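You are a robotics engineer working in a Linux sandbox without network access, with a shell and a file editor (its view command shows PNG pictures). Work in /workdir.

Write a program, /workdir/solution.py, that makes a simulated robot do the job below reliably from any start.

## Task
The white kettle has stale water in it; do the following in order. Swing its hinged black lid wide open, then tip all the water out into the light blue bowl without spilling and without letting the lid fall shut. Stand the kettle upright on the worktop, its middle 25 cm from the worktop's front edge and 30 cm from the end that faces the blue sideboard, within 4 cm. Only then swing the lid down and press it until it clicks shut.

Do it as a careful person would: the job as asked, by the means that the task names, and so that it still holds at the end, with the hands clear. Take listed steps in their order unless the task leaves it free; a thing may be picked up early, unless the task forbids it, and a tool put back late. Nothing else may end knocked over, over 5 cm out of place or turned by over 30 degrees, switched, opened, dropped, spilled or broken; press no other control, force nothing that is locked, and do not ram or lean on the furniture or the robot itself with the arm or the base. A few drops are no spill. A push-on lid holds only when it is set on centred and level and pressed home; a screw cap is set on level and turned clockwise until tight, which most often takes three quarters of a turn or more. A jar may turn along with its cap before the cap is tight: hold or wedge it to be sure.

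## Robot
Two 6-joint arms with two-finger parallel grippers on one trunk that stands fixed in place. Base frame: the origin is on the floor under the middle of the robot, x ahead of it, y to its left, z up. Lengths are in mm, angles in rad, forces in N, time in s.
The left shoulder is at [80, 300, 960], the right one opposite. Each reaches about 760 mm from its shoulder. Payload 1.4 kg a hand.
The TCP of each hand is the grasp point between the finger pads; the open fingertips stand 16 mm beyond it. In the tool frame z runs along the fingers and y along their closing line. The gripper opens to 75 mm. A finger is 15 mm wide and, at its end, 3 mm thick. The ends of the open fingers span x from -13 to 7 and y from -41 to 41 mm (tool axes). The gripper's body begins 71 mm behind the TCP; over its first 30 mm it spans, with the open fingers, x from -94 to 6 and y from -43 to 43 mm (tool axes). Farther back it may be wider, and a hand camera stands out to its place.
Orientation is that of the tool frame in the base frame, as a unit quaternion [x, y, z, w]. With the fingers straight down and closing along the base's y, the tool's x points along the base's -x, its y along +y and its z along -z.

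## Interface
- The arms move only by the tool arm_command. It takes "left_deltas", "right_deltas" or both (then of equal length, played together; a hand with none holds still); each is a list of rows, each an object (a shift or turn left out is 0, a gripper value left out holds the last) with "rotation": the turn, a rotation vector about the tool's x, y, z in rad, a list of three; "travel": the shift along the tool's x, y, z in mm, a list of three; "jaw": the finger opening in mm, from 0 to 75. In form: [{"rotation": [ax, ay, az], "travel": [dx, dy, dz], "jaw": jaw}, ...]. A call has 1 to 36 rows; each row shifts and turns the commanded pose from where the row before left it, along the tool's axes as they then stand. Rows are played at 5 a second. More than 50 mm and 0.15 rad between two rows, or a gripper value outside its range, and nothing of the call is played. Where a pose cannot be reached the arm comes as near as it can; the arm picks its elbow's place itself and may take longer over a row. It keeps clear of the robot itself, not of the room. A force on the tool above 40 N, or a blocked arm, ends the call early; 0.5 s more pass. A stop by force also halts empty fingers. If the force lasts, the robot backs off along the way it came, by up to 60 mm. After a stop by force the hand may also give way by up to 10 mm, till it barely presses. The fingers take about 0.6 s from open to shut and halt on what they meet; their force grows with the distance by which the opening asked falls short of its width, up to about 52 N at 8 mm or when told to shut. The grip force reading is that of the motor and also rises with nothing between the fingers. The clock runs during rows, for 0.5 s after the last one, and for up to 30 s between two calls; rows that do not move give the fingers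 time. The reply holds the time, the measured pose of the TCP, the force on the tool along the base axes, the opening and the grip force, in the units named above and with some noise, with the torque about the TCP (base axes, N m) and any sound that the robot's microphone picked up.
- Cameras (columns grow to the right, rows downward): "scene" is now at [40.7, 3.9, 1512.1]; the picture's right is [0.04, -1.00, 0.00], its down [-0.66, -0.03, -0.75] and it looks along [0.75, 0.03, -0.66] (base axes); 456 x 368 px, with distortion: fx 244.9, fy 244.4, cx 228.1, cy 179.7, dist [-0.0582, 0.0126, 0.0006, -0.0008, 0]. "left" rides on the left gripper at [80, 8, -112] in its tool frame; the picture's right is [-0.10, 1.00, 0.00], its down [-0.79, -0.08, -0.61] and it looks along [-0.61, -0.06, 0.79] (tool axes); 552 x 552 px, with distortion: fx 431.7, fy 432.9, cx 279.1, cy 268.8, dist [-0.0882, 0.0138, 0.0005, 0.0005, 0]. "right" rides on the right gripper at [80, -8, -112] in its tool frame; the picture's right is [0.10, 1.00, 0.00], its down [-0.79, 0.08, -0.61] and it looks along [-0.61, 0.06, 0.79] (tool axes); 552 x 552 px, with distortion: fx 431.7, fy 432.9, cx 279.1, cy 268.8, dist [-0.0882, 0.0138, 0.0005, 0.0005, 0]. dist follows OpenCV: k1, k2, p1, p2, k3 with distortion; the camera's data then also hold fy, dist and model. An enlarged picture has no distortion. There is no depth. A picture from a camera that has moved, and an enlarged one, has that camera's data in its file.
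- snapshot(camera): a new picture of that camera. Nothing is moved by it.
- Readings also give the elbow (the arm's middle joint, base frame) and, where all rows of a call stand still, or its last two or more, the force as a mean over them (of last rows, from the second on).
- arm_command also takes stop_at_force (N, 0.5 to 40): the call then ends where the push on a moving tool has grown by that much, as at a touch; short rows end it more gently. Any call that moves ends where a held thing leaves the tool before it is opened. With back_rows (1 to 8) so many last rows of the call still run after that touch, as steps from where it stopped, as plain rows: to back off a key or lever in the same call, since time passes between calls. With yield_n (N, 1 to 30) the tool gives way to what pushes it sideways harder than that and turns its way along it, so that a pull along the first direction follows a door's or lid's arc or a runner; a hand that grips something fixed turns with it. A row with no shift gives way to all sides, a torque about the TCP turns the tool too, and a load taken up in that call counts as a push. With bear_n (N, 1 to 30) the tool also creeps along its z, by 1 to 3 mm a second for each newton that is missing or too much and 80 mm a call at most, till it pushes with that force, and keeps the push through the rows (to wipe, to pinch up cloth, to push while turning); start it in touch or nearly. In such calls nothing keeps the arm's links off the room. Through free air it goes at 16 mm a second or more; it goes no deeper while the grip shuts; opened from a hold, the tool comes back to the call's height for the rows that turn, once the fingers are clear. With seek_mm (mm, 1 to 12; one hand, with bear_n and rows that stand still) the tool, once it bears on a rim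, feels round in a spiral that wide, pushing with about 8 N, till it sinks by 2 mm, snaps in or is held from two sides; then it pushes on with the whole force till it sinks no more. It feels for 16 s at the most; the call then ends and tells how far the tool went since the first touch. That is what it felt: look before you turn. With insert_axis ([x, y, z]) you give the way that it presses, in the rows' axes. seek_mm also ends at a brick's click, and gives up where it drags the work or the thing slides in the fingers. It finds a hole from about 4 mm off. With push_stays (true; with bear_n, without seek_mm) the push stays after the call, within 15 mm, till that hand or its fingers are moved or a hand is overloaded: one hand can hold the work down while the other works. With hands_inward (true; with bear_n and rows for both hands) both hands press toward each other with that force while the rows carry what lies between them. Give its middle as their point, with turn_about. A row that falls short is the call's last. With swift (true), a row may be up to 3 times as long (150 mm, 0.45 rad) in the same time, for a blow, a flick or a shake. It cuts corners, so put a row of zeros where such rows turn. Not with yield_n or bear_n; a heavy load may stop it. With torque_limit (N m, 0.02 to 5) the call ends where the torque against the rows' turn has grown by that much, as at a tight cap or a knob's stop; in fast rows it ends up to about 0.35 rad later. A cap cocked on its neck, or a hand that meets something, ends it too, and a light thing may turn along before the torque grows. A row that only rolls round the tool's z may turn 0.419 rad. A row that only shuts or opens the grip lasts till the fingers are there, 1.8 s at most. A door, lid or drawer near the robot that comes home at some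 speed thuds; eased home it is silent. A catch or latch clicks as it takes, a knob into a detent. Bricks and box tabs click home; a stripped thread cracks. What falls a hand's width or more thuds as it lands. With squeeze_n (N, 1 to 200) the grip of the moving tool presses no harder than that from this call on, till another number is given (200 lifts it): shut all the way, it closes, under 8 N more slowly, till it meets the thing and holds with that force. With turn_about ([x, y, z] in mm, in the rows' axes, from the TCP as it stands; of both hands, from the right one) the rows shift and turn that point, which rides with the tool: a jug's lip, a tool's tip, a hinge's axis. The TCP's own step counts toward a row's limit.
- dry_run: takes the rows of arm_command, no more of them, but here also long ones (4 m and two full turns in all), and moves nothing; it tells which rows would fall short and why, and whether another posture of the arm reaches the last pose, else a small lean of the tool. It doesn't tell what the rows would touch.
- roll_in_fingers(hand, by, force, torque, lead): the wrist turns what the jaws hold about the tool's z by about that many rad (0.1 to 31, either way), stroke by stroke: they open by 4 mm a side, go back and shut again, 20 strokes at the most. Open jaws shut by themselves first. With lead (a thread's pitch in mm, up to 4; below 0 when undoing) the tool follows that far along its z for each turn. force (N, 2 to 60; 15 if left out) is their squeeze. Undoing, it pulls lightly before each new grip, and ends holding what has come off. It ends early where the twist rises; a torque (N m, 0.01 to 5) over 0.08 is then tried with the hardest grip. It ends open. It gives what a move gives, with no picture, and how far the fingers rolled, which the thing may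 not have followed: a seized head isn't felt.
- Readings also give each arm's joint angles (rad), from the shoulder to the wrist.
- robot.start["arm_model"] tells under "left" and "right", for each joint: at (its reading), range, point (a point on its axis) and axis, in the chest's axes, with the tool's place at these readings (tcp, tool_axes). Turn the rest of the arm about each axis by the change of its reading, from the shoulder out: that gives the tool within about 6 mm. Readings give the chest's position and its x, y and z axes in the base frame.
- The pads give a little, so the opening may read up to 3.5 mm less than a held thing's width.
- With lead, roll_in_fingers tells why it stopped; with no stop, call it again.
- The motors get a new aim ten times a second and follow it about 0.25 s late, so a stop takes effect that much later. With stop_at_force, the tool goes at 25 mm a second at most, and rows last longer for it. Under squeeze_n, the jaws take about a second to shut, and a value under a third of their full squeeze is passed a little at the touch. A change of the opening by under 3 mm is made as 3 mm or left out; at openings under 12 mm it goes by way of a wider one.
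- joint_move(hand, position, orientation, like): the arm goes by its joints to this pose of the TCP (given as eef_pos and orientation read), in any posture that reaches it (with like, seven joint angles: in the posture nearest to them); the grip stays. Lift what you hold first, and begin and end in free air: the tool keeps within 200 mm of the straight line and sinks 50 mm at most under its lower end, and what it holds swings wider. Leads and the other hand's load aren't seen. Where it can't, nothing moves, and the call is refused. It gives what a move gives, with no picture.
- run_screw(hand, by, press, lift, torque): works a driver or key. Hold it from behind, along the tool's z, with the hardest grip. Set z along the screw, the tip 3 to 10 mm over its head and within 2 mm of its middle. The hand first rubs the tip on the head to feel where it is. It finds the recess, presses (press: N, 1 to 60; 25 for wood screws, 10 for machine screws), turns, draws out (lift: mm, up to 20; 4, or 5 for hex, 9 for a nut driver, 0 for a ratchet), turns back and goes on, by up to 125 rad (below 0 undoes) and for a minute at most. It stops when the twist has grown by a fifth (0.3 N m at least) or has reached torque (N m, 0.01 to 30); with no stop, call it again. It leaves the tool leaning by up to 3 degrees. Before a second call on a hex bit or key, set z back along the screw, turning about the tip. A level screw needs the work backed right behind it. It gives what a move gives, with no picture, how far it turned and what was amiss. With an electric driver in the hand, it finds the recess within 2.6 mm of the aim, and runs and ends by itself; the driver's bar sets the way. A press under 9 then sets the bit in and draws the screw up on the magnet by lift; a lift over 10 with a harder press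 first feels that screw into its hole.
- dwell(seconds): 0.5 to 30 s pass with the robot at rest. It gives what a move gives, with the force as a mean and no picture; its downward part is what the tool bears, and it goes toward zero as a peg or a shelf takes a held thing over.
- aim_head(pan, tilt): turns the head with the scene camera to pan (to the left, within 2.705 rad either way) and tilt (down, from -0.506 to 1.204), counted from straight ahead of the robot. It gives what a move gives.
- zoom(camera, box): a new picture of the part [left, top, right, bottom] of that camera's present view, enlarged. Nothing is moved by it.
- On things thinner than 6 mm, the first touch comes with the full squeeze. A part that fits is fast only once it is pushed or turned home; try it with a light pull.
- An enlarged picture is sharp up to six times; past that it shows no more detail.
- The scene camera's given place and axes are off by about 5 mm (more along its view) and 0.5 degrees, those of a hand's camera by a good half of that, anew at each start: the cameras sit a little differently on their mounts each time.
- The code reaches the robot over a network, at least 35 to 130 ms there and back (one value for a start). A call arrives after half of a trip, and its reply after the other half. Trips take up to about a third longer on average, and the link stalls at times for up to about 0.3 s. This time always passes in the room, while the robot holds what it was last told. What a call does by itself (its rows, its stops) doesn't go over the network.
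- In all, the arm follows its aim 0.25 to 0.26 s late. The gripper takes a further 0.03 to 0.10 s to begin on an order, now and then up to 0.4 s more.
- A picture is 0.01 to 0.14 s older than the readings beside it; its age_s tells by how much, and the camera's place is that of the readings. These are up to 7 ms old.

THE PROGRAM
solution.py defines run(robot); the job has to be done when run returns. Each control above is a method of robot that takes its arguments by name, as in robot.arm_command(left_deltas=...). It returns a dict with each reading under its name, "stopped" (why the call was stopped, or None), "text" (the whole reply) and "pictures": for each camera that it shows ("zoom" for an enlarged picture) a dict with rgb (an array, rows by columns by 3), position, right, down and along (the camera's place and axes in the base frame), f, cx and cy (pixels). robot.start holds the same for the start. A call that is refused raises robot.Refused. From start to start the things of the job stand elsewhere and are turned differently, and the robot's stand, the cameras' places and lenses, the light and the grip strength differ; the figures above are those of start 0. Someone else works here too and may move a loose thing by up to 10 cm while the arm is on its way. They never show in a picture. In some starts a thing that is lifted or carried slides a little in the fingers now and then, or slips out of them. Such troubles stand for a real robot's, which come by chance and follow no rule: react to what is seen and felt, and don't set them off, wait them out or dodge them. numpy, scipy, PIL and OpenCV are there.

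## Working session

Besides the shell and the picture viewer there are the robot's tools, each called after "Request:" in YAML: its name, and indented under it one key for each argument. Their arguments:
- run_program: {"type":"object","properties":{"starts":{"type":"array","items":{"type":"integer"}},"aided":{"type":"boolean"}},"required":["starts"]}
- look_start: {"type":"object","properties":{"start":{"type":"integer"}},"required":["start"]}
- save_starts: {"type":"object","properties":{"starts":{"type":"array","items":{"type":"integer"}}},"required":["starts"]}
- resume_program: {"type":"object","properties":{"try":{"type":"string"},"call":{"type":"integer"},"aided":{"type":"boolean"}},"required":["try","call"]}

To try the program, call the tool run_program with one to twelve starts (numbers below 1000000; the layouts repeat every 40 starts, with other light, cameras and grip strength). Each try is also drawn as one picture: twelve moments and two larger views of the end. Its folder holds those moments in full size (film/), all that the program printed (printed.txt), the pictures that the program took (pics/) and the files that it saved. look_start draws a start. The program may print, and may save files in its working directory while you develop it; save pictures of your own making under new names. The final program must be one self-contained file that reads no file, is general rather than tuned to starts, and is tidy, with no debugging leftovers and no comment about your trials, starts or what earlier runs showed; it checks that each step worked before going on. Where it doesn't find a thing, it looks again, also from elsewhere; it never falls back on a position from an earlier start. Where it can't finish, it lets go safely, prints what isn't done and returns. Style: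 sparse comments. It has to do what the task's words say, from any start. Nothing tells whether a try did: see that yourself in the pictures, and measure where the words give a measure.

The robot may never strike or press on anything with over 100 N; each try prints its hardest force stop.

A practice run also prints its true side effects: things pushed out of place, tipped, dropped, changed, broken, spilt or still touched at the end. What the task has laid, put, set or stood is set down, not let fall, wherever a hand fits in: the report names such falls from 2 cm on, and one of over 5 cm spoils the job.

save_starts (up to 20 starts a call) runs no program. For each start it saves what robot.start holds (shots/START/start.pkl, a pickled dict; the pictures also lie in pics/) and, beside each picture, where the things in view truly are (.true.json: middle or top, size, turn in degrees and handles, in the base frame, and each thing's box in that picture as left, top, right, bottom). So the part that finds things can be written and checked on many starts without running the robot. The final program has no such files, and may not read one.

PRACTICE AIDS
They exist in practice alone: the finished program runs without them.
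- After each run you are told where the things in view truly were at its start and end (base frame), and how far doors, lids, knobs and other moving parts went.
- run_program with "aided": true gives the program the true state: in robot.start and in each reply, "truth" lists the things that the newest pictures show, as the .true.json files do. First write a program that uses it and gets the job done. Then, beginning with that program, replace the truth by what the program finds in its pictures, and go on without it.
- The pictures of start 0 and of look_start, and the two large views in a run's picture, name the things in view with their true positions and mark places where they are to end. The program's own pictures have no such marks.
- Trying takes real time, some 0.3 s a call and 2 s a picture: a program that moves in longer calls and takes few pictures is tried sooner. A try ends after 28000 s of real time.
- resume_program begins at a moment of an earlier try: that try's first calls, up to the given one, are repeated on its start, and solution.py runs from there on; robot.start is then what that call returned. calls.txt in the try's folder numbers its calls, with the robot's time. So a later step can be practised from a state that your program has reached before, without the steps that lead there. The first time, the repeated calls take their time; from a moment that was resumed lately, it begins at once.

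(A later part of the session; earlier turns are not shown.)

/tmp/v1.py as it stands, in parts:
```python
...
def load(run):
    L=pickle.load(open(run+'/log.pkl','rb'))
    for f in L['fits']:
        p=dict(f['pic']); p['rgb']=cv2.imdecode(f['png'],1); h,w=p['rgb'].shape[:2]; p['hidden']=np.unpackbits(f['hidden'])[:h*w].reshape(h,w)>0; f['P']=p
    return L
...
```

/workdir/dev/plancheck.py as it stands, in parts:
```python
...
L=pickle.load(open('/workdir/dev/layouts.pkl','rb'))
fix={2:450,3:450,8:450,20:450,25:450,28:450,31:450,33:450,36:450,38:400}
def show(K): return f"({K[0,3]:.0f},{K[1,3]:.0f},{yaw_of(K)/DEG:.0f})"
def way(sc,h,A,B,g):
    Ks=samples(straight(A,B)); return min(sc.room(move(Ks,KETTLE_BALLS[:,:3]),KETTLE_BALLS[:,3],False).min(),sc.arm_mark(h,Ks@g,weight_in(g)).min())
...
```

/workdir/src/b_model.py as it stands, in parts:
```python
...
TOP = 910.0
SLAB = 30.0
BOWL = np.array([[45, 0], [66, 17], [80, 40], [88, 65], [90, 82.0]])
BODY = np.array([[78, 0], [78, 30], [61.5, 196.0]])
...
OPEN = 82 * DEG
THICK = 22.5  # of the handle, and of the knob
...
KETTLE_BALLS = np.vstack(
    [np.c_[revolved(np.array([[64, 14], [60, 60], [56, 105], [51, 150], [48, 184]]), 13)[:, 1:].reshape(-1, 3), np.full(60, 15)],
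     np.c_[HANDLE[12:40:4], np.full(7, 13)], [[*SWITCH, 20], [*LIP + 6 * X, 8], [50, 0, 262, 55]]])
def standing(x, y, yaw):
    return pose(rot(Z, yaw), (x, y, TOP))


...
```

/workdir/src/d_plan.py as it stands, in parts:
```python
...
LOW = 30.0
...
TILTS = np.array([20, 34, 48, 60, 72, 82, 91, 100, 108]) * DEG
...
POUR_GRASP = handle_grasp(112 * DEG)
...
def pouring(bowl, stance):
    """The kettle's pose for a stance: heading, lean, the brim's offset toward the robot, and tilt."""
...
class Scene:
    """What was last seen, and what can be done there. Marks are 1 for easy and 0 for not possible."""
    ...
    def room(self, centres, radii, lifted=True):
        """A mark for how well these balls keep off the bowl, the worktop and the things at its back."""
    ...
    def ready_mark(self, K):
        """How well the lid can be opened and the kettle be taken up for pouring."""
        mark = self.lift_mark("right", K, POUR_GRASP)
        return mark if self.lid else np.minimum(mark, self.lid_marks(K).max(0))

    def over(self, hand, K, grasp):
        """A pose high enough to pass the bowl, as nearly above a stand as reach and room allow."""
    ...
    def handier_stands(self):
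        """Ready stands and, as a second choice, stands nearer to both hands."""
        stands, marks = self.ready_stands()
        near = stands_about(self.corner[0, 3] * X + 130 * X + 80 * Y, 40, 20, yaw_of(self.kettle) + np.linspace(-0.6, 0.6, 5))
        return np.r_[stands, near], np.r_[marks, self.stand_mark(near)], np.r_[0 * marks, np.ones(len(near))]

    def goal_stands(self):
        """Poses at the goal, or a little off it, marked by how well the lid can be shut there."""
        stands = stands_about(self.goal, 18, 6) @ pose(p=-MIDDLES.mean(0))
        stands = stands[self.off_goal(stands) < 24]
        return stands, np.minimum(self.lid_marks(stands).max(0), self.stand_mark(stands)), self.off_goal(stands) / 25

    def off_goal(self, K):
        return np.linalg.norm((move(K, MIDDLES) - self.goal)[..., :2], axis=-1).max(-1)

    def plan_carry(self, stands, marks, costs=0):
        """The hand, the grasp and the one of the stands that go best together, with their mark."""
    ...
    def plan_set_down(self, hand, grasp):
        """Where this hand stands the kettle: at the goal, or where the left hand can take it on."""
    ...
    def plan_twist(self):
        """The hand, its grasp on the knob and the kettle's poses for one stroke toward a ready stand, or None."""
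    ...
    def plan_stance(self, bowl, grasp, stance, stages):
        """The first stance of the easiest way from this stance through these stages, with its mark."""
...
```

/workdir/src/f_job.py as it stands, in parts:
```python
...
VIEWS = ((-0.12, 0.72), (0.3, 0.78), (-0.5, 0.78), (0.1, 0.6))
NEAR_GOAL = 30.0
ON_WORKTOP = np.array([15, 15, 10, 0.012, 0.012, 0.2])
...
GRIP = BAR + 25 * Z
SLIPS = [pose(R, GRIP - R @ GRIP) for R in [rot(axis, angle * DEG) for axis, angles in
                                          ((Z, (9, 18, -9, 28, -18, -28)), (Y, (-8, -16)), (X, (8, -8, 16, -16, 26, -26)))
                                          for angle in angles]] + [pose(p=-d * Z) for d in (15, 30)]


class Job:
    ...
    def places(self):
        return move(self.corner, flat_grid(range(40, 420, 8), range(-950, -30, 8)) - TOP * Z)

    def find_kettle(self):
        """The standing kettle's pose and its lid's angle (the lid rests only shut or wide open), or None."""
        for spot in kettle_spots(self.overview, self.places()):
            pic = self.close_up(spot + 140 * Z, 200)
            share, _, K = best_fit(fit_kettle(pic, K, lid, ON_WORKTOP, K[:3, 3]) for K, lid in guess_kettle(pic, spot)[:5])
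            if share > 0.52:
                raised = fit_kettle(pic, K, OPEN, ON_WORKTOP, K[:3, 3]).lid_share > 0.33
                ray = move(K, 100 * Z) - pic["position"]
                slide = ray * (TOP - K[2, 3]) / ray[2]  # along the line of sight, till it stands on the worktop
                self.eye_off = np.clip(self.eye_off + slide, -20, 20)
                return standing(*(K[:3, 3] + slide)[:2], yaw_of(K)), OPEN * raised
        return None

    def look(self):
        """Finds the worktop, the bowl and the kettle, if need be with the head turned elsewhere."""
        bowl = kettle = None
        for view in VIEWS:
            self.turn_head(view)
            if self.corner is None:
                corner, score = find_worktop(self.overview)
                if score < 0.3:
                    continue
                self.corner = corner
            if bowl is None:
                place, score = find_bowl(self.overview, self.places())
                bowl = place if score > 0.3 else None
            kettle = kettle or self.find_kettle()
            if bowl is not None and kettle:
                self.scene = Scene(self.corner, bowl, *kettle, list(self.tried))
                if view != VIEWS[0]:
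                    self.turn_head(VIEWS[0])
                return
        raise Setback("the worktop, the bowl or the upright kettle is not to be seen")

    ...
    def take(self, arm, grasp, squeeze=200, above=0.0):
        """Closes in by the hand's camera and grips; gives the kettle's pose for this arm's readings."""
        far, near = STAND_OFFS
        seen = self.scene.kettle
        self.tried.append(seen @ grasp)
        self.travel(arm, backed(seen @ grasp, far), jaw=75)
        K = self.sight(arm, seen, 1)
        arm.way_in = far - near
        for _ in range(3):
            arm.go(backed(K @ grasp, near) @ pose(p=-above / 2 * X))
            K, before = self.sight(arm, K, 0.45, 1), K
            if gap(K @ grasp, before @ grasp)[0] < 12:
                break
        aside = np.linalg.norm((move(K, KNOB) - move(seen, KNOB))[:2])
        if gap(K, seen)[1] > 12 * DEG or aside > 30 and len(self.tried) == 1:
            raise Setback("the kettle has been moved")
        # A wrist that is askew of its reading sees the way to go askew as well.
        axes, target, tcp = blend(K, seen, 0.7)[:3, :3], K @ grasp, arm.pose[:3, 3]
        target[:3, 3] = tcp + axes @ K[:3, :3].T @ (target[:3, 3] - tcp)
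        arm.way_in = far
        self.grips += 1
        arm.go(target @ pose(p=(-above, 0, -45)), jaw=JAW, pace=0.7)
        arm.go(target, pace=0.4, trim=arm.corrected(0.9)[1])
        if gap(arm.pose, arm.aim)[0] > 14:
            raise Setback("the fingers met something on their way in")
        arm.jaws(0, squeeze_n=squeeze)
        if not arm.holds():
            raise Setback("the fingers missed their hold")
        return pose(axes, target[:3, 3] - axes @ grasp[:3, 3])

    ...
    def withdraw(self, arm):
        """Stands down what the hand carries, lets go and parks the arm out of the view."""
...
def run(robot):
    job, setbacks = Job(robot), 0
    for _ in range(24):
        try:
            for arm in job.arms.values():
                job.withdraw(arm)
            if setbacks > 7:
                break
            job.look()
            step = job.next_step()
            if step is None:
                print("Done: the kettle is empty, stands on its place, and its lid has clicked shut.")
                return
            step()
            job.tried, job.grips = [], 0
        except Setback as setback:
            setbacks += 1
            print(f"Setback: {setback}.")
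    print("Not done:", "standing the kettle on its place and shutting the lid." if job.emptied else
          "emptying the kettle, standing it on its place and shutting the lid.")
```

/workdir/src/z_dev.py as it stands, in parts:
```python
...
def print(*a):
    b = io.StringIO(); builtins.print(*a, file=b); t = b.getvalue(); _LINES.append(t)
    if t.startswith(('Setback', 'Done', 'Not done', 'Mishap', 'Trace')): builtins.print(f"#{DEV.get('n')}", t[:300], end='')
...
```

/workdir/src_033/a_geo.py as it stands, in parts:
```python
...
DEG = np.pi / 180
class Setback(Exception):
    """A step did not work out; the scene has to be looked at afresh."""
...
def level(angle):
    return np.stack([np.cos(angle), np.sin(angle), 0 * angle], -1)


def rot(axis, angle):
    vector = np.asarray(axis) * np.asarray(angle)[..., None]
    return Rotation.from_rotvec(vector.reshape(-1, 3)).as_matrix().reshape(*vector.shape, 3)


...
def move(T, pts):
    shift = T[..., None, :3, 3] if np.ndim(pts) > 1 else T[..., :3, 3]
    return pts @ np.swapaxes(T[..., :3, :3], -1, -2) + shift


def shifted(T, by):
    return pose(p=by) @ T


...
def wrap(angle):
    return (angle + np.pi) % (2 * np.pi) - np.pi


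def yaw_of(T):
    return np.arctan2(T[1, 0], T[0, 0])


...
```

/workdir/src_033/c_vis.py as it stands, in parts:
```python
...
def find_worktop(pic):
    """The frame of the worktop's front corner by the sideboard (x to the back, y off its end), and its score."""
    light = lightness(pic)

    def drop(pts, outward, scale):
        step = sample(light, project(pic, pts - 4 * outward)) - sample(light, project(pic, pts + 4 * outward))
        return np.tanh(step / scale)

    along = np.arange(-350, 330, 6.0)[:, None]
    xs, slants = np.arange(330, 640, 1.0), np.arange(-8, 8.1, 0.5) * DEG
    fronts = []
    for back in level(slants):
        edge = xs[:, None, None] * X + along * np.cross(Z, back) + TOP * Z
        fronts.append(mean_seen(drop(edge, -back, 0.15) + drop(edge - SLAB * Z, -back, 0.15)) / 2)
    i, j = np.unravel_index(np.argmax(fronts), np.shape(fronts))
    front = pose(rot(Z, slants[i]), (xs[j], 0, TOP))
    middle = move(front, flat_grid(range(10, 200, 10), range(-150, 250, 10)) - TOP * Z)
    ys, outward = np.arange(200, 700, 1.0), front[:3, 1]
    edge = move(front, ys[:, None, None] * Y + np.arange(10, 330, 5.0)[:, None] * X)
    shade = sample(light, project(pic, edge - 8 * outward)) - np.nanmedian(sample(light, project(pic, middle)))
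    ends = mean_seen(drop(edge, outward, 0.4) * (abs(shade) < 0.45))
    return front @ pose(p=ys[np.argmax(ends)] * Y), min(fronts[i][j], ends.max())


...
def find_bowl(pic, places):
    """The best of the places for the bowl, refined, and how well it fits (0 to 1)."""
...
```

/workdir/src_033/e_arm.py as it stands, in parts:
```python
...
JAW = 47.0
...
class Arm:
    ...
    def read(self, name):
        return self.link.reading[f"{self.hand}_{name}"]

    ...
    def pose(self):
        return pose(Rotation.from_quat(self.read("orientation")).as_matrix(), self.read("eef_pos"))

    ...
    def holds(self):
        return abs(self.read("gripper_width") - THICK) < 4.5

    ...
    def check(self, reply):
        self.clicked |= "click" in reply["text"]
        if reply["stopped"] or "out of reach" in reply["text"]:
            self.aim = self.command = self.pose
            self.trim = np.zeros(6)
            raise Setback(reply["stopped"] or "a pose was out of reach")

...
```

```bash
cd /workdir; python3 - <<'E'
def sub(f,a,b):
    s=open(f).read(); assert s.count(a)==1,(f,a,s.count(a)); open(f,'w').write(s.replace(a,b))
j='src/f_job.py'
sub(j,"""                ray = move(K, 100 * Z) - pic["position"]
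                slide = ray * (TOP - K[2, 3]) / ray[2]  # along the line of sight, till it stands on the worktop
                self.eye_off = np.clip(self.eye_off + slide, -20, 20)
                return standing(*(K[:3, 3] + slide)[:2], yaw_of(K)), OPEN * raised
""","""                return self.grounded(K), OPEN * raised
""")
sub(j,"""    def find_kettle(self):
""","""    def grounded(self, K):
        \"\"\"Slides the head's camera along its line of sight till the kettle it saw stands on the worktop.\"\"\"
        eye = self.overview["position"]
        ray = move(K, 100 * Z) - eye
        slide = ray * (TOP - K[2, 3]) / ray[2]
        if abs(self.eye_off + slide).max() < 25:
            self.eye_off, self.overview["position"] = self.eye_off + slide, eye + slide
            self.corner = shifted(self.corner, slide + (self.corner[:3, 3] - eye) * slide[2] / (eye[2] - TOP))
        return standing(*(K[:3, 3] + slide)[:2], yaw_of(K))

    def find_kettle(self):
""")
sub(j,"""            if bowl is None:
                place, score = find_bowl(self.overview, self.places())
                bowl = place if score > 0.3 else None
            kettle = kettle or self.find_kettle()
""","""            kettle = kettle or self.find_kettle()
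            if bowl is None:
                place, score = find_bowl(self.overview, self.places())
                bowl = place if score > 0.3 else None
""")
sub(j,"NEAR_GOAL = 30.0","NEAR_GOAL = 28.0")
sub(j,"""SLIPS = [pose(R, GRIP - R @ GRIP) for R in [rot(axis, angle * DEG) for axis, angles in
                                          ((Z, (9, 18, -9, 28, -18, -28)), (Y, (-8, -16)), (X, (8, -8, 16, -16, 26, -26)))
                                          for angle in angles]] + [pose(p=-d * Z) for d in (15, 30)]
""","""SLIPS = [pose(rot(axis, angle * DEG), GRIP - drop * Z) @ pose(p=-GRIP) for axis, drop, angles in
         ((Z, 0, (9, 18, -9, 28, -18, -28)), (Y, 0, (-8, -16)), (Y, 25, (0, -15)),
          (X, 0, (8, -8, 16, -16, 26, -26)), (Y, 50, (0, -15, -30))) for angle in angles]
""")
sub(j,"""        if not arm.holds():
            raise Setback("the fingers missed their hold")""","""        if abs(arm.read("gripper_width") - THICK) > 4.5:
            raise Setback("the fingers missed their hold")""")
sub(j,"""    for _ in range(24):
        try:
            for arm in job.arms.values():
                job.withdraw(arm)
            if setbacks > 7:
                break
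""","""    for turn in range(30):
        try:
            for arm in job.arms.values():
                job.withdraw(arm)
            if setbacks > 9 or turn > 25:
                break
""")
a='src/e_arm.py'
sub(a,"""        return abs(self.read("gripper_width") - THICK) < 4.5""","""        return THICK - 8 < self.read("gripper_width") < JAW - 8""")
sub(a,"""            self.trim = np.zeros(6)
            raise""","""            self.load, self.trim = self.load * self.holds(), np.zeros(6)
            raise""")
sub('src/c_vis.py',"return front @ pose(p=ys[np.argmax(ends)] * Y),","return front @ pose(p=(BEVEL, ys[np.argmax(ends)] - BEVEL, 0)),")
sub('src/b_model.py',"SLAB = 30.0\n","SLAB, BEVEL = 30.0, 3.0\n")
E
cat > dev/planmc.py <<'E'
exec(open('/workdir/dev/plancheck.py').read().split('for s,l in L.items():')[0])
rng=np.random.default_rng(int(sys.argv[2])); bad=0; n=0
for s,l in list(L.items())*2:
    W=pose(p=(430 if l['W'][0,3]<455 else 480, fix.get(s,round((l['W'][1,3]-5)/50)*50),TOP))
    while True:
        d=rng.uniform(50,100)*level(np.array(rng.uniform(0,2*np.pi))); K=l['K']; B=np.r_[l['B'][:2],TOP]
        if sys.argv[1]=='k': K=shifted(K,d)
        else: B=B+d
        sc=Scene(W,B,K,0.0,[]); b=B-W[:3,3]; k=K[:3,3]-W[:3,3]
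        if k[0]>70 and k[1]<-70 and b[0]>60 and b[1]>-720 and np.linalg.norm((move(K,KETTLE_BALLS[:,:3])-B)[:,:2],axis=1).min()>110: break
    out=f"{s} K{show(sc.kettle)} B{B[:2].round()} g{sc.goal[:2]} |"; ws=[]; n+=1
    try:
        for i in range(8):
            m=sc.ready_mark(sc.kettle)
            if m>0.35: break
            p=sc.plan_twist()
            if p: h,g,route=p; sc.kettle=route[-1]; out+=f" {h[0]}{len(route)}->{show(sc.kettle)}"
            else: h,g,K=sc.plan_carry(*sc.handier_stands()); w=way(sc,h,shifted(sc.kettle,LOW*Z),shifted(K,LOW*Z),g); ws.append(w); out+=f" CARRY {h[0]}{show(K)} w{w:.1f}"; sc.kettle=K
        else: raise Setback('never ready')
        sc.lid=OPEN; g=POUR_GRASP; H=sc.over('right',sc.kettle,g); st=np.array([wrap(yaw_of(H)+np.pi),0,40,0]); S=[];M=[]
        for i in range(len(TILTS)):
            st,m=sc.plan_stance(sc.bowl,g,st,range(i,len(TILTS))); S.append(st); M.append(m)
        S=np.array(S); P=pouring(sc.bowl,S[0]); rm=sc.room(move(pouring(sc.bowl,S),KETTLE_BALLS[:,:3]),KETTLE_BALLS[:,3]).min()
        ws+=[way(sc,'right',shifted(sc.kettle,LOW*Z),H,g),way(sc,'right',H,P,g),min(M),rm]; out+=f" pour {np.round(ws[-4:],1)} a{S[4::2,2]}"
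        sc.kettle=sc.plan_set_down('right',g); H=sc.over('right',sc.kettle,g)
        ws+=[way(sc,'right',P,H,g),way(sc,'right',shifted(sc.kettle,LOW*Z),H,g)]; out+=f" down {show(sc.kettle)} {np.round(ws[-2:],1)}"
        if sc.off_goal(sc.kettle)>25:
            h,g,K=sc.plan_carry(*sc.goal_stands()); w=way(sc,h,shifted(sc.kettle,LOW*Z),shifted(K,LOW*Z),g); ws.append(w); sc.kettle=K; out+=f" {h[0]} {show(K)} w{w:.1f}"
        if min(ws)<-0.1: raise Setback('low mark')
    except Setback as e: bad+=1; print(out,'!!',e,flush=True)
print(bad,'of',n)
E
./mk.sh dev; export OMP_NUM_THREADS=1; python3 dev/planmc.py k 0 > /tmp/mck.txt 2>&1 & python3 dev/planmc.py b 0 > /tmp/mcb.txt 2>&1; wait; cat /tmp/mck.txt /tmp/mcb.txt | sed 's/  */ /g' | cut -c1-210
```

```text
1355 solution.py
25 K(706,255,-178) B[ 722. -153.] g[730. 150.] | !! no hand can carry the kettle from where it stands
34 K(691,223,174) B[ 589. -136.] g[680. 150.] | !! no hand can carry the kettle from where it stands
10 K(796,68,-174) B[ 585. -252.] g[730. 150.] | !! no hand can carry the kettle from where it stands
3 of 78
3 K(642,130,47) B[ 872. -137.] g[730. 150.] | l33->(642,130,-42) l61->(642,130,-120) pour [ 0.7 -1.1 -1.1 0. ] a[4. 4. 4.] down (590,150,-120) [-1.1 0.8] l (729,165,-110) w0.7 !! low mark
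19 K(635,137,-174) B[567. -39.] g[680. 100.] | CARRY l(515,197,-120) w0.9 pour [0.8 0.8 0.8 0.5] a[4. 4. 4.] down (520,200,-120) [0.7 0.7] !! no hand can carry the kettle from where it stands
36 K(654,112,136) B[ 868. -218.] g[730. 150.] | l19->(654,112,59) l33->(654,112,-36) l61->(654,112,-120) pour [ 0.8 -0.1 -1.1 0. ] a[36. 36. 4.] down (590,150,-120) [-0.1 0.8] l (729,165,-110) w0.7 !! low mark
3 K(642,130,47) B[ 846. -169.] g[730. 150.] | l33->(642,130,-42) l61->(642,130,-120) pour [ 0.7 0.4 -0.6 0. ] a[36. 36. 36.] down (590,150,-120) [0.4 0.8] l (729,165,-110) w0.7 !! low mark
33 K(649,95,9) B[ 654. -102.] g[730. 150.] | !! no hand can carry the kettle from where it stands
5 of 78
```

```bash
cd /workdir; cat > dev/score.py <<'E'
import sys,re,numpy as np,pickle
# usage: score.py START:lidx,lidy:midx,midy ...
L=pickle.load(open('/workdir/dev/layouts.pkl','rb')); fix={2:450,3:450,8:450,20:450,25:450,28:450,31:450,33:450,36:450,38:400}
G={s:np.array([680 if l['W'][0,3]<455 else 730,fix.get(s,round((l['W'][1,3]-5)/50)*50)-300]) for s,l in L.items()}
if len(sys.argv)==1: print({s:g.tolist() for s,g in G.items()})
for a in sys.argv[1:]:
    s,l,m=a.split(':'); l,m=(np.array(x.split(','),float) for x in (l,m)); ax=l-3/28*(m-l); g=G[int(s)%40]
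    print(s,'goal',g,'axis off %.0f, box middle off %.0f'%(np.linalg.norm(ax-g),np.linalg.norm(m-g)))
E
python3 dev/score.py
```

```text
{0: [680, 150], 1: [680, 150], 2: [730, 150], 3: [730, 150], 4: [680, 150], 5: [680, 150], 7: [680, 150], 8: [730, 150], 9: [680, 50], 10: [730, 150], 11: [680, 150], 12: [680, 150], 13: [680, 50], 14: [680, 150], 15: [680, 150], 16: [680, 150], 17: [680, 150], 18: [680, 50], 19: [680, 100], 20: [730, 150], 21: [680, 100], 22: [680, 50], 23: [680, 50], 24: [680, 100], 25: [730, 150], 26: [680, 150], 27: [730, 100], 28: [730, 150], 29: [680, 150], 30: [680, 150], 31: [730, 150], 32: [730, 100], 33: [730, 150], 34: [680, 150], 35: [730, 100], 36: [730, 150], 37: [680, 150], 38: [730, 100], 39: [680, 50]}
```

Request:
run_program:
  starts: [2000,2001,2002,2003,2004,2007,2009,2011,2013,2014,2017,2021]

```text
start 2000: the program ran to its end; ended at 385 s after 331 calls; force stops 0; side effects: none; picture: runs/036_start2000/film.png
truly, at the start (base frame, mm): kettle lid middle [585.0, 285.0, 1109.0], turned to -0.0 degrees (shut 0.0, open 82.0); kettle middle [613.0, 288.0, 1008.0], turned 7.0 degrees; bowl middle [549.0, -199.0, 951.0], turned 17.0 degrees; left sink counter worktop top [738.0, 73.0, 910.0], turned -90.0 degrees; kettle switch middle [648.0, 195.0, 932.0], turned to -0.0 degrees (shut 0.0, open 14.0); sink counter cupboard door middle [477.0, 128.0, 515.0], turned to 0.0 degrees (shut 0.0, open 94.0)
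truly, at the end (base frame, mm): kettle lid middle [684.0, 163.0, 1109.0], turned to -0.0 degrees (shut 0.0, open 82.0); kettle middle [675.0, 136.0, 1008.0], turned -107.0 degrees; bowl middle [549.0, -199.0, 951.0], turned 17.0 degrees; left sink counter worktop top [738.0, 73.0, 910.0], turned -90.0 degrees
truly, parts that move: kettle lid turns from 0 (shut) to 82 (open) degrees: -0 at the start, -0 to 82 on the way, -0 at the end; kettle switch turns from 0 (shut) to 14 (open) degrees: -0 at the start, -0 to -0 on the way, 0 at the end; sink counter cupboard door turns from 0 (shut) to 94 (open) degrees: 0 at the start, 0 to 0 on the way, 0 at the end; spray bottle trigger turns from 0 (shut) to 20 (open) degrees: -0 at the start, -0 to -0 on the way, -0 at the end; tap spout turns from 0 (shut) to 60 (open) degrees: 0 at the start, 0 to 0 on the way, 0 at the end
#331 Done: the kettle is empty, stands on its place, and its lid has clicked shut.

start 2001: the program ran to its end; ended at 372 s after 337 calls; force stops 0; side effects: none; picture: runs/036_start2001/film.png
truly, at the start (base frame, mm): kettle lid middle [590.0, 268.0, 1109.0], turned to -0.0 degrees (shut 0.0, open 82.0); kettle middle [590.0, 240.0, 1008.0], turned -88.0 degrees; bowl middle [545.0, -112.0, 951.0], turned 147.0 degrees; left sink counter worktop top [738.0, 73.0, 910.0], turned -90.0 degrees; kettle switch middle [494.0, 212.0, 932.0], turned to -0.0 degrees (shut 0.0, open 14.0); sink counter cupboard door middle [477.0, 128.0, 515.0], turned to 0.0 degrees (shut 0.0, open 94.0)
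truly, at the end (base frame, mm): kettle lid middle [687.0, 161.0, 1109.0], turned to -0.0 degrees (shut 0.0, open 82.0); kettle middle [682.0, 133.0, 1008.0], turned -99.0 degrees; bowl middle [545.0, -112.0, 951.0], turned 147.0 degrees; left sink counter worktop top [738.0, 73.0, 910.0], turned -90.0 degrees
truly, parts that move: kettle lid turns from 0 (shut) to 82 (open) degrees: -0 at the start, -0 to 82 on the way, -0 at the end; kettle switch turns from 0 (shut) to 14 (open) degrees: -0 at the start, -0 to -0 on the way, 0 at the end; sink counter cupboard door turns from 0 (shut) to 94 (open) degrees: 0 at the start, 0 to 0 on the way, 0 at the end; spray bottle trigger turns from 0 (shut) to 20 (open) degrees: -0 at the start, -0 to -0 on the way, -0 at the end; tap spout turns from 0 (shut) to 60 (open) degrees: 0 at the start, 0 to 0 on the way, 0 at the end
#337 Done: the kettle is empty, stands on its place, and its lid has clicked shut.

start 2002: the program ran to its end; ended at 362 s after 322 calls; force stops 0; side effects: none; picture: runs/036_start2002/film.png
truly, at the start (base frame, mm): kettle lid middle [624.0, 91.0, 1109.0], turned to -0.0 degrees (shut 0.0, open 82.0); kettle middle [597.0, 82.0, 1008.0], turned -160.0 degrees; bowl middle [709.0, -234.0, 951.0], turned -157.0 degrees; kettle switch middle [542.0, 165.0, 932.0], turned to -0.0 degrees (shut 0.0, open 14.0); sink counter cupboard door middle [527.0, 128.0, 515.0], turned to 0.0 degrees (shut 0.0, open 94.0)
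truly, at the end (base frame, mm): kettle lid middle [739.0, 161.0, 1109.0], turned to -0.0 degrees (shut 0.0, open 82.0); kettle middle [729.0, 135.0, 1008.0], turned -111.0 degrees; bowl middle [709.0, -234.0, 951.0], turned -157.0 degrees; left sink counter worktop top [788.0, 73.0, 910.0], turned -90.0 degrees
truly, parts that move: kettle lid turns from 0 (shut) to 82 (open) degrees: -0 at the start, -0 to 82 on the way, -0 at the end; kettle switch turns from 0 (shut) to 14 (open) degrees: -0 at the start, -0 to -0 on the way, 0 at the end; sink counter cupboard door turns from 0 (shut) to 94 (open) degrees: 0 at the start, 0 to 0 on the way, 0 at the end; spray bottle trigger turns from 0 (shut) to 20 (open) degrees: -0 at the start, -0 to -0 on the way, -0 at the end; tap spout turns from 0 (shut) to 60 (open) degrees: 0 at the start, 0 to 0 on the way, 0 at the end
#322 Done: the kettle is empty, stands on its place, and its lid has clicked shut.

start 2003: the program ran to its end; ended at 411 s after 340 calls; force stops 0; side effects: none; picture: runs/036_start2003/film.png
truly, at the start (base frame, mm): kettle lid middle [642.0, 130.0, 1109.0], turned to -0.0 degrees (shut 0.0, open 82.0); kettle middle [661.0, 150.0, 1008.0], turned 47.0 degrees; bowl middle [781.0, -139.0, 951.0], turned -12.0 degrees; sink counter cupboard door middle [527.0, 178.0, 515.0], turned to 0.0 degrees (shut 0.0, open 94.0)
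truly, at the end (base frame, mm): kettle lid middle [726.0, 212.0, 1109.0], turned to -0.0 degrees (shut 0.0, open 82.0); kettle middle [716.0, 186.0, 1008.0], turned -111.0 degrees; bowl middle [781.0, -139.0, 951.0], turned -12.0 degrees
truly, parts that move: kettle lid turns from 0 (shut) to 82 (open) degrees: -0 at the start, -0 to 82 on the way, -0 at the end; sink counter cupboard door turns from 0 (shut) to 94 (open) degrees: 0 at the start, 0 to 0 on the way, 0 at the end; spray bottle trigger turns from 0 (shut) to 20 (open) degrees: -0 at the start, -0 to -0 on the way, -0 at the end; kettle switch turns from 0 (shut) to 14 (open) degrees: 0 at the start, 0 to 0 on the way, 0 at the end; tap spout turns from 0 (shut) to 60 (open) degrees: 0 at the start, 0 to 0 on the way, 0 at the end
#340 Done: the kettle is empty, stands on its place, and its lid has clicked shut.

start 2004: the program ran to its end; ended at 392 s after 332 calls; force stops 0; side effects: none; picture: runs/036_start2004/film.png
truly, at the start (base frame, mm): kettle lid middle [597.0, 72.0, 1109.0], turned to -0.0 degrees (shut 0.0, open 82.0); kettle middle [624.0, 79.0, 1008.0], turned 17.0 degrees; bowl middle [545.0, -221.0, 951.0], turned -98.0 degrees; sink counter cupboard door middle [477.0, 128.0, 515.0], turned to 0.0 degrees (shut 0.0, open 94.0)
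truly, at the end (base frame, mm): kettle lid middle [686.0, 158.0, 1109.0], turned to -0.0 degrees (shut 0.0, open 82.0); kettle middle [676.0, 132.0, 1008.0], turned -110.0 degrees; bowl middle [545.0, -221.0, 951.0], turned -98.0 degrees; left sink counter worktop top [738.0, 73.0, 910.0], turned -90.0 degrees
truly, parts that move: kettle lid turns from 0 (shut) to 82 (open) degrees: -0 at the start, -0 to 82 on the way, -0 at the end; sink counter cupboard door turns from 0 (shut) to 94 (open) degrees: 0 at the start, 0 to 0 on the way, 0 at the end; kettle switch turns from 0 (shut) to 14 (open) degrees: -0 at the start, -0 to -0 on the way, 0 at the end; spray bottle trigger turns from 0 (shut) to 20 (open) degrees: -0 at the start, -0 to -0 on the way, -0 at the end; tap spout turns from 0 (shut) to 60 (open) degrees: 0 at the start, 0 to 0 on the way, 0 at the end; tap lever turns from 0 (shut) to 40 (open) degrees: -0 at the start, -0 to -0 on the way, -0 at the end
#332 Done: the kettle is empty, stands on its place, and its lid has clicked shut.

start 2007: the program ran to its end; ended at 395 s after 340 calls; force stops 0; side effects: none; picture: runs/036_start2007/film.png
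truly, at the start (base frame, mm): kettle lid middle [585.0, 231.0, 1109.0], turned to -0.0 degrees (shut 0.0, open 82.0); kettle middle [592.0, 204.0, 1008.0], turned -73.0 degrees; bowl middle [639.0, -210.0, 951.0], turned 87.0 degrees; left sink counter worktop top [738.0, 73.0, 910.0], turned -90.0 degrees; kettle switch middle [507.0, 153.0, 932.0], turned to -0.0 degrees (shut 0.0, open 14.0); sink counter cupboard door middle [477.0, 128.0, 515.0], turned to 0.0 degrees (shut 0.0, open 94.0)
truly, at the end (base frame, mm): kettle lid middle [686.0, 162.0, 1109.0], turned to -0.0 degrees (shut 0.0, open 82.0); kettle middle [676.0, 136.0, 1008.0], turned -111.0 degrees; bowl middle [639.0, -210.0, 951.0], turned 87.0 degrees; left sink counter worktop top [738.0, 73.0, 910.0], turned -90.0 degrees
truly, parts that move: kettle lid turns from 0 (shut) to 82 (open) degrees: -0 at the start, -0 to 82 on the way, -0 at the end; kettle switch turns from 0 (shut) to 14 (open) degrees: -0 at the start, -0 to -0 on the way, 0 at the end; sink counter cupboard door turns from 0 (shut) to 94 (open) degrees: 0 at the start, 0 to 0 on the way, 0 at the end; spray bottle trigger turns from 0 (shut) to 20 (open) degrees: -0 at the start, -0 to -0 on the way, -0 at the end; tap spout turns from 0 (shut) to 60 (open) degrees: 0 at the start, 0 to 0 on the way, 0 at the end; tap lever turns from 0 (shut) to 40 (open) degrees: -0 at the start, -0 to -0 on the way, -0 at the end
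#340 Done: the kettle is empty, stands on its place, and its lid has clicked shut.

start 2009: the program ran to its end; ended at 395 s after 343 calls; force stops 0; side effects: none; picture: runs/036_start2009/film.png
truly, at the start (base frame, mm): kettle lid middle [623.0, -11.0, 1109.0], turned to -0.0 degrees (shut 0.0, open 82.0); kettle middle [597.0, 1.0, 1008.0], turned 156.0 degrees; bowl middle [673.0, -303.0, 951.0], turned -103.0 degrees; kettle switch middle [615.0, 99.0, 932.0], turned to -0.0 degrees (shut 0.0, open 14.0)
truly, at the end (base frame, mm): kettle lid middle [686.0, 62.0, 1109.0], turned to -0.0 degrees (shut 0.0, open 82.0); kettle middle [672.0, 38.0, 1008.0], turned -119.0 degrees; bowl middle [673.0, -303.0, 951.0], turned -103.0 degrees; left sink counter worktop top [738.0, -27.0, 910.0], turned -90.0 degrees
truly, parts that move: kettle lid turns from 0 (shut) to 82 (open) degrees: -0 at the start, -0 to 82 on the way, -0 at the end; kettle switch turns from 0 (shut) to 14 (open) degrees: -0 at the start, -0 to -0 on the way, 0 at the end; spray bottle trigger turns from 0 (shut) to 20 (open) degrees: -0 at the start, -0 to -0 on the way, -0 at the end; tap spout turns from 0 (shut) to 60 (open) degrees: 0 at the start, 0 to 0 on the way, 0 at the end; tap lever turns from 0 (shut) to 40 (open) degrees: -0 at the start, -0 to -0 on the way, -0 at the end
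#343 Done: the kettle is empty, stands on its place, and its lid has clicked shut.

start 2011: the program ran to its end; ended at 392 s after 336 calls; force stops 0; side effects: none; picture: runs/036_start2011/film.png
truly, at the start (base frame, mm): kettle lid middle [511.0, 67.0, 1109.0], turned to -0.0 degrees (shut 0.0, open 82.0); kettle middle [527.0, 43.0, 1008.0], turned -54.0 degrees; bowl middle [547.0, -226.0, 951.0], turned 62.0 degrees; kettle switch middle [463.0, -32.0, 932.0], turned to -0.0 degrees (shut 0.0, open 14.0); sink counter cupboard door middle [477.0, 128.0, 515.0], turned to 0.0 degrees (shut 0.0, open 94.0)
truly, at the end (base frame, mm): kettle lid middle [684.0, 162.0, 1109.0], turned to -0.0 degrees (shut 0.0, open 82.0); kettle middle [674.0, 135.0, 1008.0], turned -110.0 degrees; bowl middle [547.0, -226.0, 951.0], turned 62.0 degrees; left sink counter worktop top [738.0, 73.0, 910.0], turned -90.0 degrees
truly, parts that move: kettle lid turns from 0 (shut) to 82 (open) degrees: -0 at the start, -0 to 82 on the way, -0 at the end; kettle switch turns from 0 (shut) to 14 (open) degrees: -0 at the start, -0 to -0 on the way, 0 at the end; sink counter cupboard door turns from 0 (shut) to 94 (open) degrees: 0 at the start, 0 to 0 on the way, 0 at the end; spray bottle trigger turns from 0 (shut) to 20 (open) degrees: -0 at the start, -0 to -0 on the way, -0 at the end; tap spout turns from 0 (shut) to 60 (open) degrees: 0 at the start, 0 to 0 on the way, 0 at the end; tap lever turns from 0 (shut) to 40 (open) degrees: -0 at the start, -0 to -0 on the way, -0 at the end
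#336 Done: the kettle is empty, stands on its place, and its lid has clicked shut.

start 2013: the program ran to its end; ended at 329 s after 278 calls; force stops 0; side effects: none; picture: runs/036_start2013/film.png
truly, at the start (base frame, mm): kettle lid middle [632.0, 70.0, 1109.0], turned to -0.0 degrees (shut 0.0, open 82.0); kettle middle [605.0, 79.0, 1008.0], turned 162.0 degrees; bowl middle [721.0, -295.0, 951.0], turned 62.0 degrees; left sink counter worktop top [738.0, -27.0, 910.0], turned -90.0 degrees; kettle switch middle [612.0, 178.0, 932.0], turned to -0.0 degrees (shut 0.0, open 14.0)
truly, at the end (base frame, mm): kettle lid middle [685.0, 58.0, 1109.0], turned to -0.0 degrees (shut 0.0, open 82.0); kettle middle [674.0, 32.0, 1008.0], turned -111.0 degrees; bowl middle [721.0, -295.0, 951.0], turned 62.0 degrees; left sink counter worktop top [738.0, -27.0, 910.0], turned -90.0 degrees
truly, parts that move: kettle lid turns from 0 (shut) to 82 (open) degrees: -0 at the start, -0 to 82 on the way, -0 at the end; kettle switch turns from 0 (shut) to 14 (open) degrees: -0 at the start, -0 to -0 on the way, 0 at the end; spray bottle trigger turns from 0 (shut) to 20 (open) degrees: -0 at the start, -0 to -0 on the way, -0 at the end; tap spout turns from 0 (shut) to 60 (open) degrees: 0 at the start, 0 to 0 on the way, 0 at the end
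#278 Done: the kettle is empty, stands on its place, and its lid has clicked shut.

start 2014: the program ran to its end; ended at 379 s after 335 calls; force stops 0; side effects: none; picture: runs/036_start2014/film.png
truly, at the start (base frame, mm): kettle lid middle [534.0, 247.0, 1109.0], turned to -0.0 degrees (shut 0.0, open 82.0); kettle middle [562.0, 245.0, 1008.0], turned -3.0 degrees; bowl middle [660.0, -111.0, 951.0], turned -119.0 degrees; left sink counter worktop top [738.0, 73.0, 910.0], turned -90.0 degrees; kettle switch middle [581.0, 148.0, 932.0], turned to -0.0 degrees (shut 0.0, open 14.0); sink counter cupboard door middle [477.0, 128.0, 515.0], turned to 0.0 degrees (shut 0.0, open 94.0)
truly, at the end (base frame, mm): kettle lid middle [682.0, 163.0, 1109.0], turned to -0.0 degrees (shut 0.0, open 82.0); kettle middle [669.0, 138.0, 1008.0], turned -118.0 degrees; bowl middle [660.0, -111.0, 951.0], turned -119.0 degrees
truly, parts that move: kettle lid turns from 0 (shut) to 82 (open) degrees: -0 at the start, -0 to 82 on the way, -0 at the end; kettle switch turns from 0 (shut) to 14 (open) degrees: -0 at the start, -0 to -0 on the way, 0 at the end; sink counter cupboard door turns from 0 (shut) to 94 (open) degrees: 0 at the start, 0 to 0 on the way, 0 at the end; spray bottle trigger turns from 0 (shut) to 20 (open) degrees: -0 at the start, -0 to -0 on the way, -0 at the end; tap spout turns from 0 (shut) to 60 (open) degrees: 0 at the start, 0 to 0 on the way, 0 at the end
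#335 Done: the kettle is empty, stands on its place, and its lid has clicked shut.

start 2017: the program ran to its end; ended at 349 s after 296 calls; force stops 0; side effects: none; picture: runs/036_start2017/film.png
truly, at the start (base frame, mm): kettle lid middle [554.0, 146.0, 1109.0], turned to -0.0 degrees (shut 0.0, open 82.0); kettle middle [574.0, 166.0, 1008.0], turned 47.0 degrees; bowl middle [544.0, -205.0, 951.0], turned -47.0 degrees; left sink counter worktop top [738.0, 73.0, 910.0], turned -90.0 degrees; sink counter cupboard door middle [477.0, 128.0, 515.0], turned to 0.0 degrees (shut 0.0, open 94.0)
truly, at the end (base frame, mm): kettle lid middle [683.0, 163.0, 1109.0], turned to -0.0 degrees (shut 0.0, open 82.0); kettle middle [678.0, 135.0, 1008.0], turned -99.0 degrees; bowl middle [544.0, -205.0, 951.0], turned -47.0 degrees; left sink counter worktop top [738.0, 73.0, 910.0], turned -90.0 degrees
truly, parts that move: kettle lid turns from 0 (shut) to 82 (open) degrees: -0 at the start, -0 to 82 on the way, -0 at the end; sink counter cupboard door turns from 0 (shut) to 94 (open) degrees: 0 at the start, 0 to 0 on the way, 0 at the end; spray bottle trigger turns from 0 (shut) to 20 (open) degrees: -0 at the start, -0 to -0 on the way, -0 at the end; kettle switch turns from 0 (shut) to 14 (open) degrees: 0 at the start, 0 to 0 on the way, 0 at the end; tap spout turns from 0 (shut) to 60 (open) degrees: 0 at the start, 0 to 0 on the way, 0 at the end
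#296 Done: the kettle is empty, stands on its place, and its lid has clicked shut.

start 2021: the program ran to its end; ended at 268 s after 256 calls; force stops 0; side effects: none; picture: runs/036_start2021/film.png
truly, at the start (base frame, mm): kettle lid middle [564.0, 103.0, 1109.0], turned to -0.0 degrees (shut 0.0, open 82.0); kettle middle [554.0, 76.0, 1008.0], turned -110.0 degrees; bowl middle [534.0, -206.0, 951.0], turned 83.0 degrees; kettle switch middle [455.0, 87.0, 932.0], turned to -0.0 degrees (shut 0.0, open 14.0)
truly, at the end (base frame, mm): kettle lid middle [686.0, 118.0, 1109.0], turned to -0.0 degrees (shut 0.0, open 82.0); kettle middle [675.0, 92.0, 1008.0], turned -111.0 degrees; bowl middle [534.0, -206.0, 951.0], turned 83.0 degrees; left sink counter worktop top [738.0, 23.0, 910.0], turned -90.0 degrees
truly, parts that move: kettle lid turns from 0 (shut) to 82 (open) degrees: -0 at the start, -0 to 82 on the way, -0 at the end; kettle switch turns from 0 (shut) to 14 (open) degrees: -0 at the start, -0 to -0 on the way, 0 at the end; spray bottle trigger turns from 0 (shut) to 20 (open) degrees: -0 at the start, -0 to -0 on the way, -0 at the end; tap spout turns from 0 (shut) to 60 (open) degrees: 0 at the start, 0 to 0 on the way, 0 at the end
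#256 Done: the kettle is empty, stands on its place, and its lid has clicked shut.
```

```bash
cd /workdir && ls && cat mk.sh && wc -l src/*.py
```

```text
dev
mk.sh
pics
runs
shots
solution.py
src
src_033
start0
view
#!/bin/sh
# mk.sh dev | final
cd /workdir
if [ "$1" = final ]; then cat src/[a-y]_*.py > solution.py; else cat src/[a-z]_*.py > solution.py; fi
python3 -c "import ast;ast.parse(open('solution.py').read())" && wc -l solution.py
  190 src/a_geo.py
  120 src/b_model.py
  237 src/c_vis.py
  215 src/d_plan.py
  150 src/e_arm.py
  361 src/f_job.py
   82 src/z_dev.py
 1355 total
```

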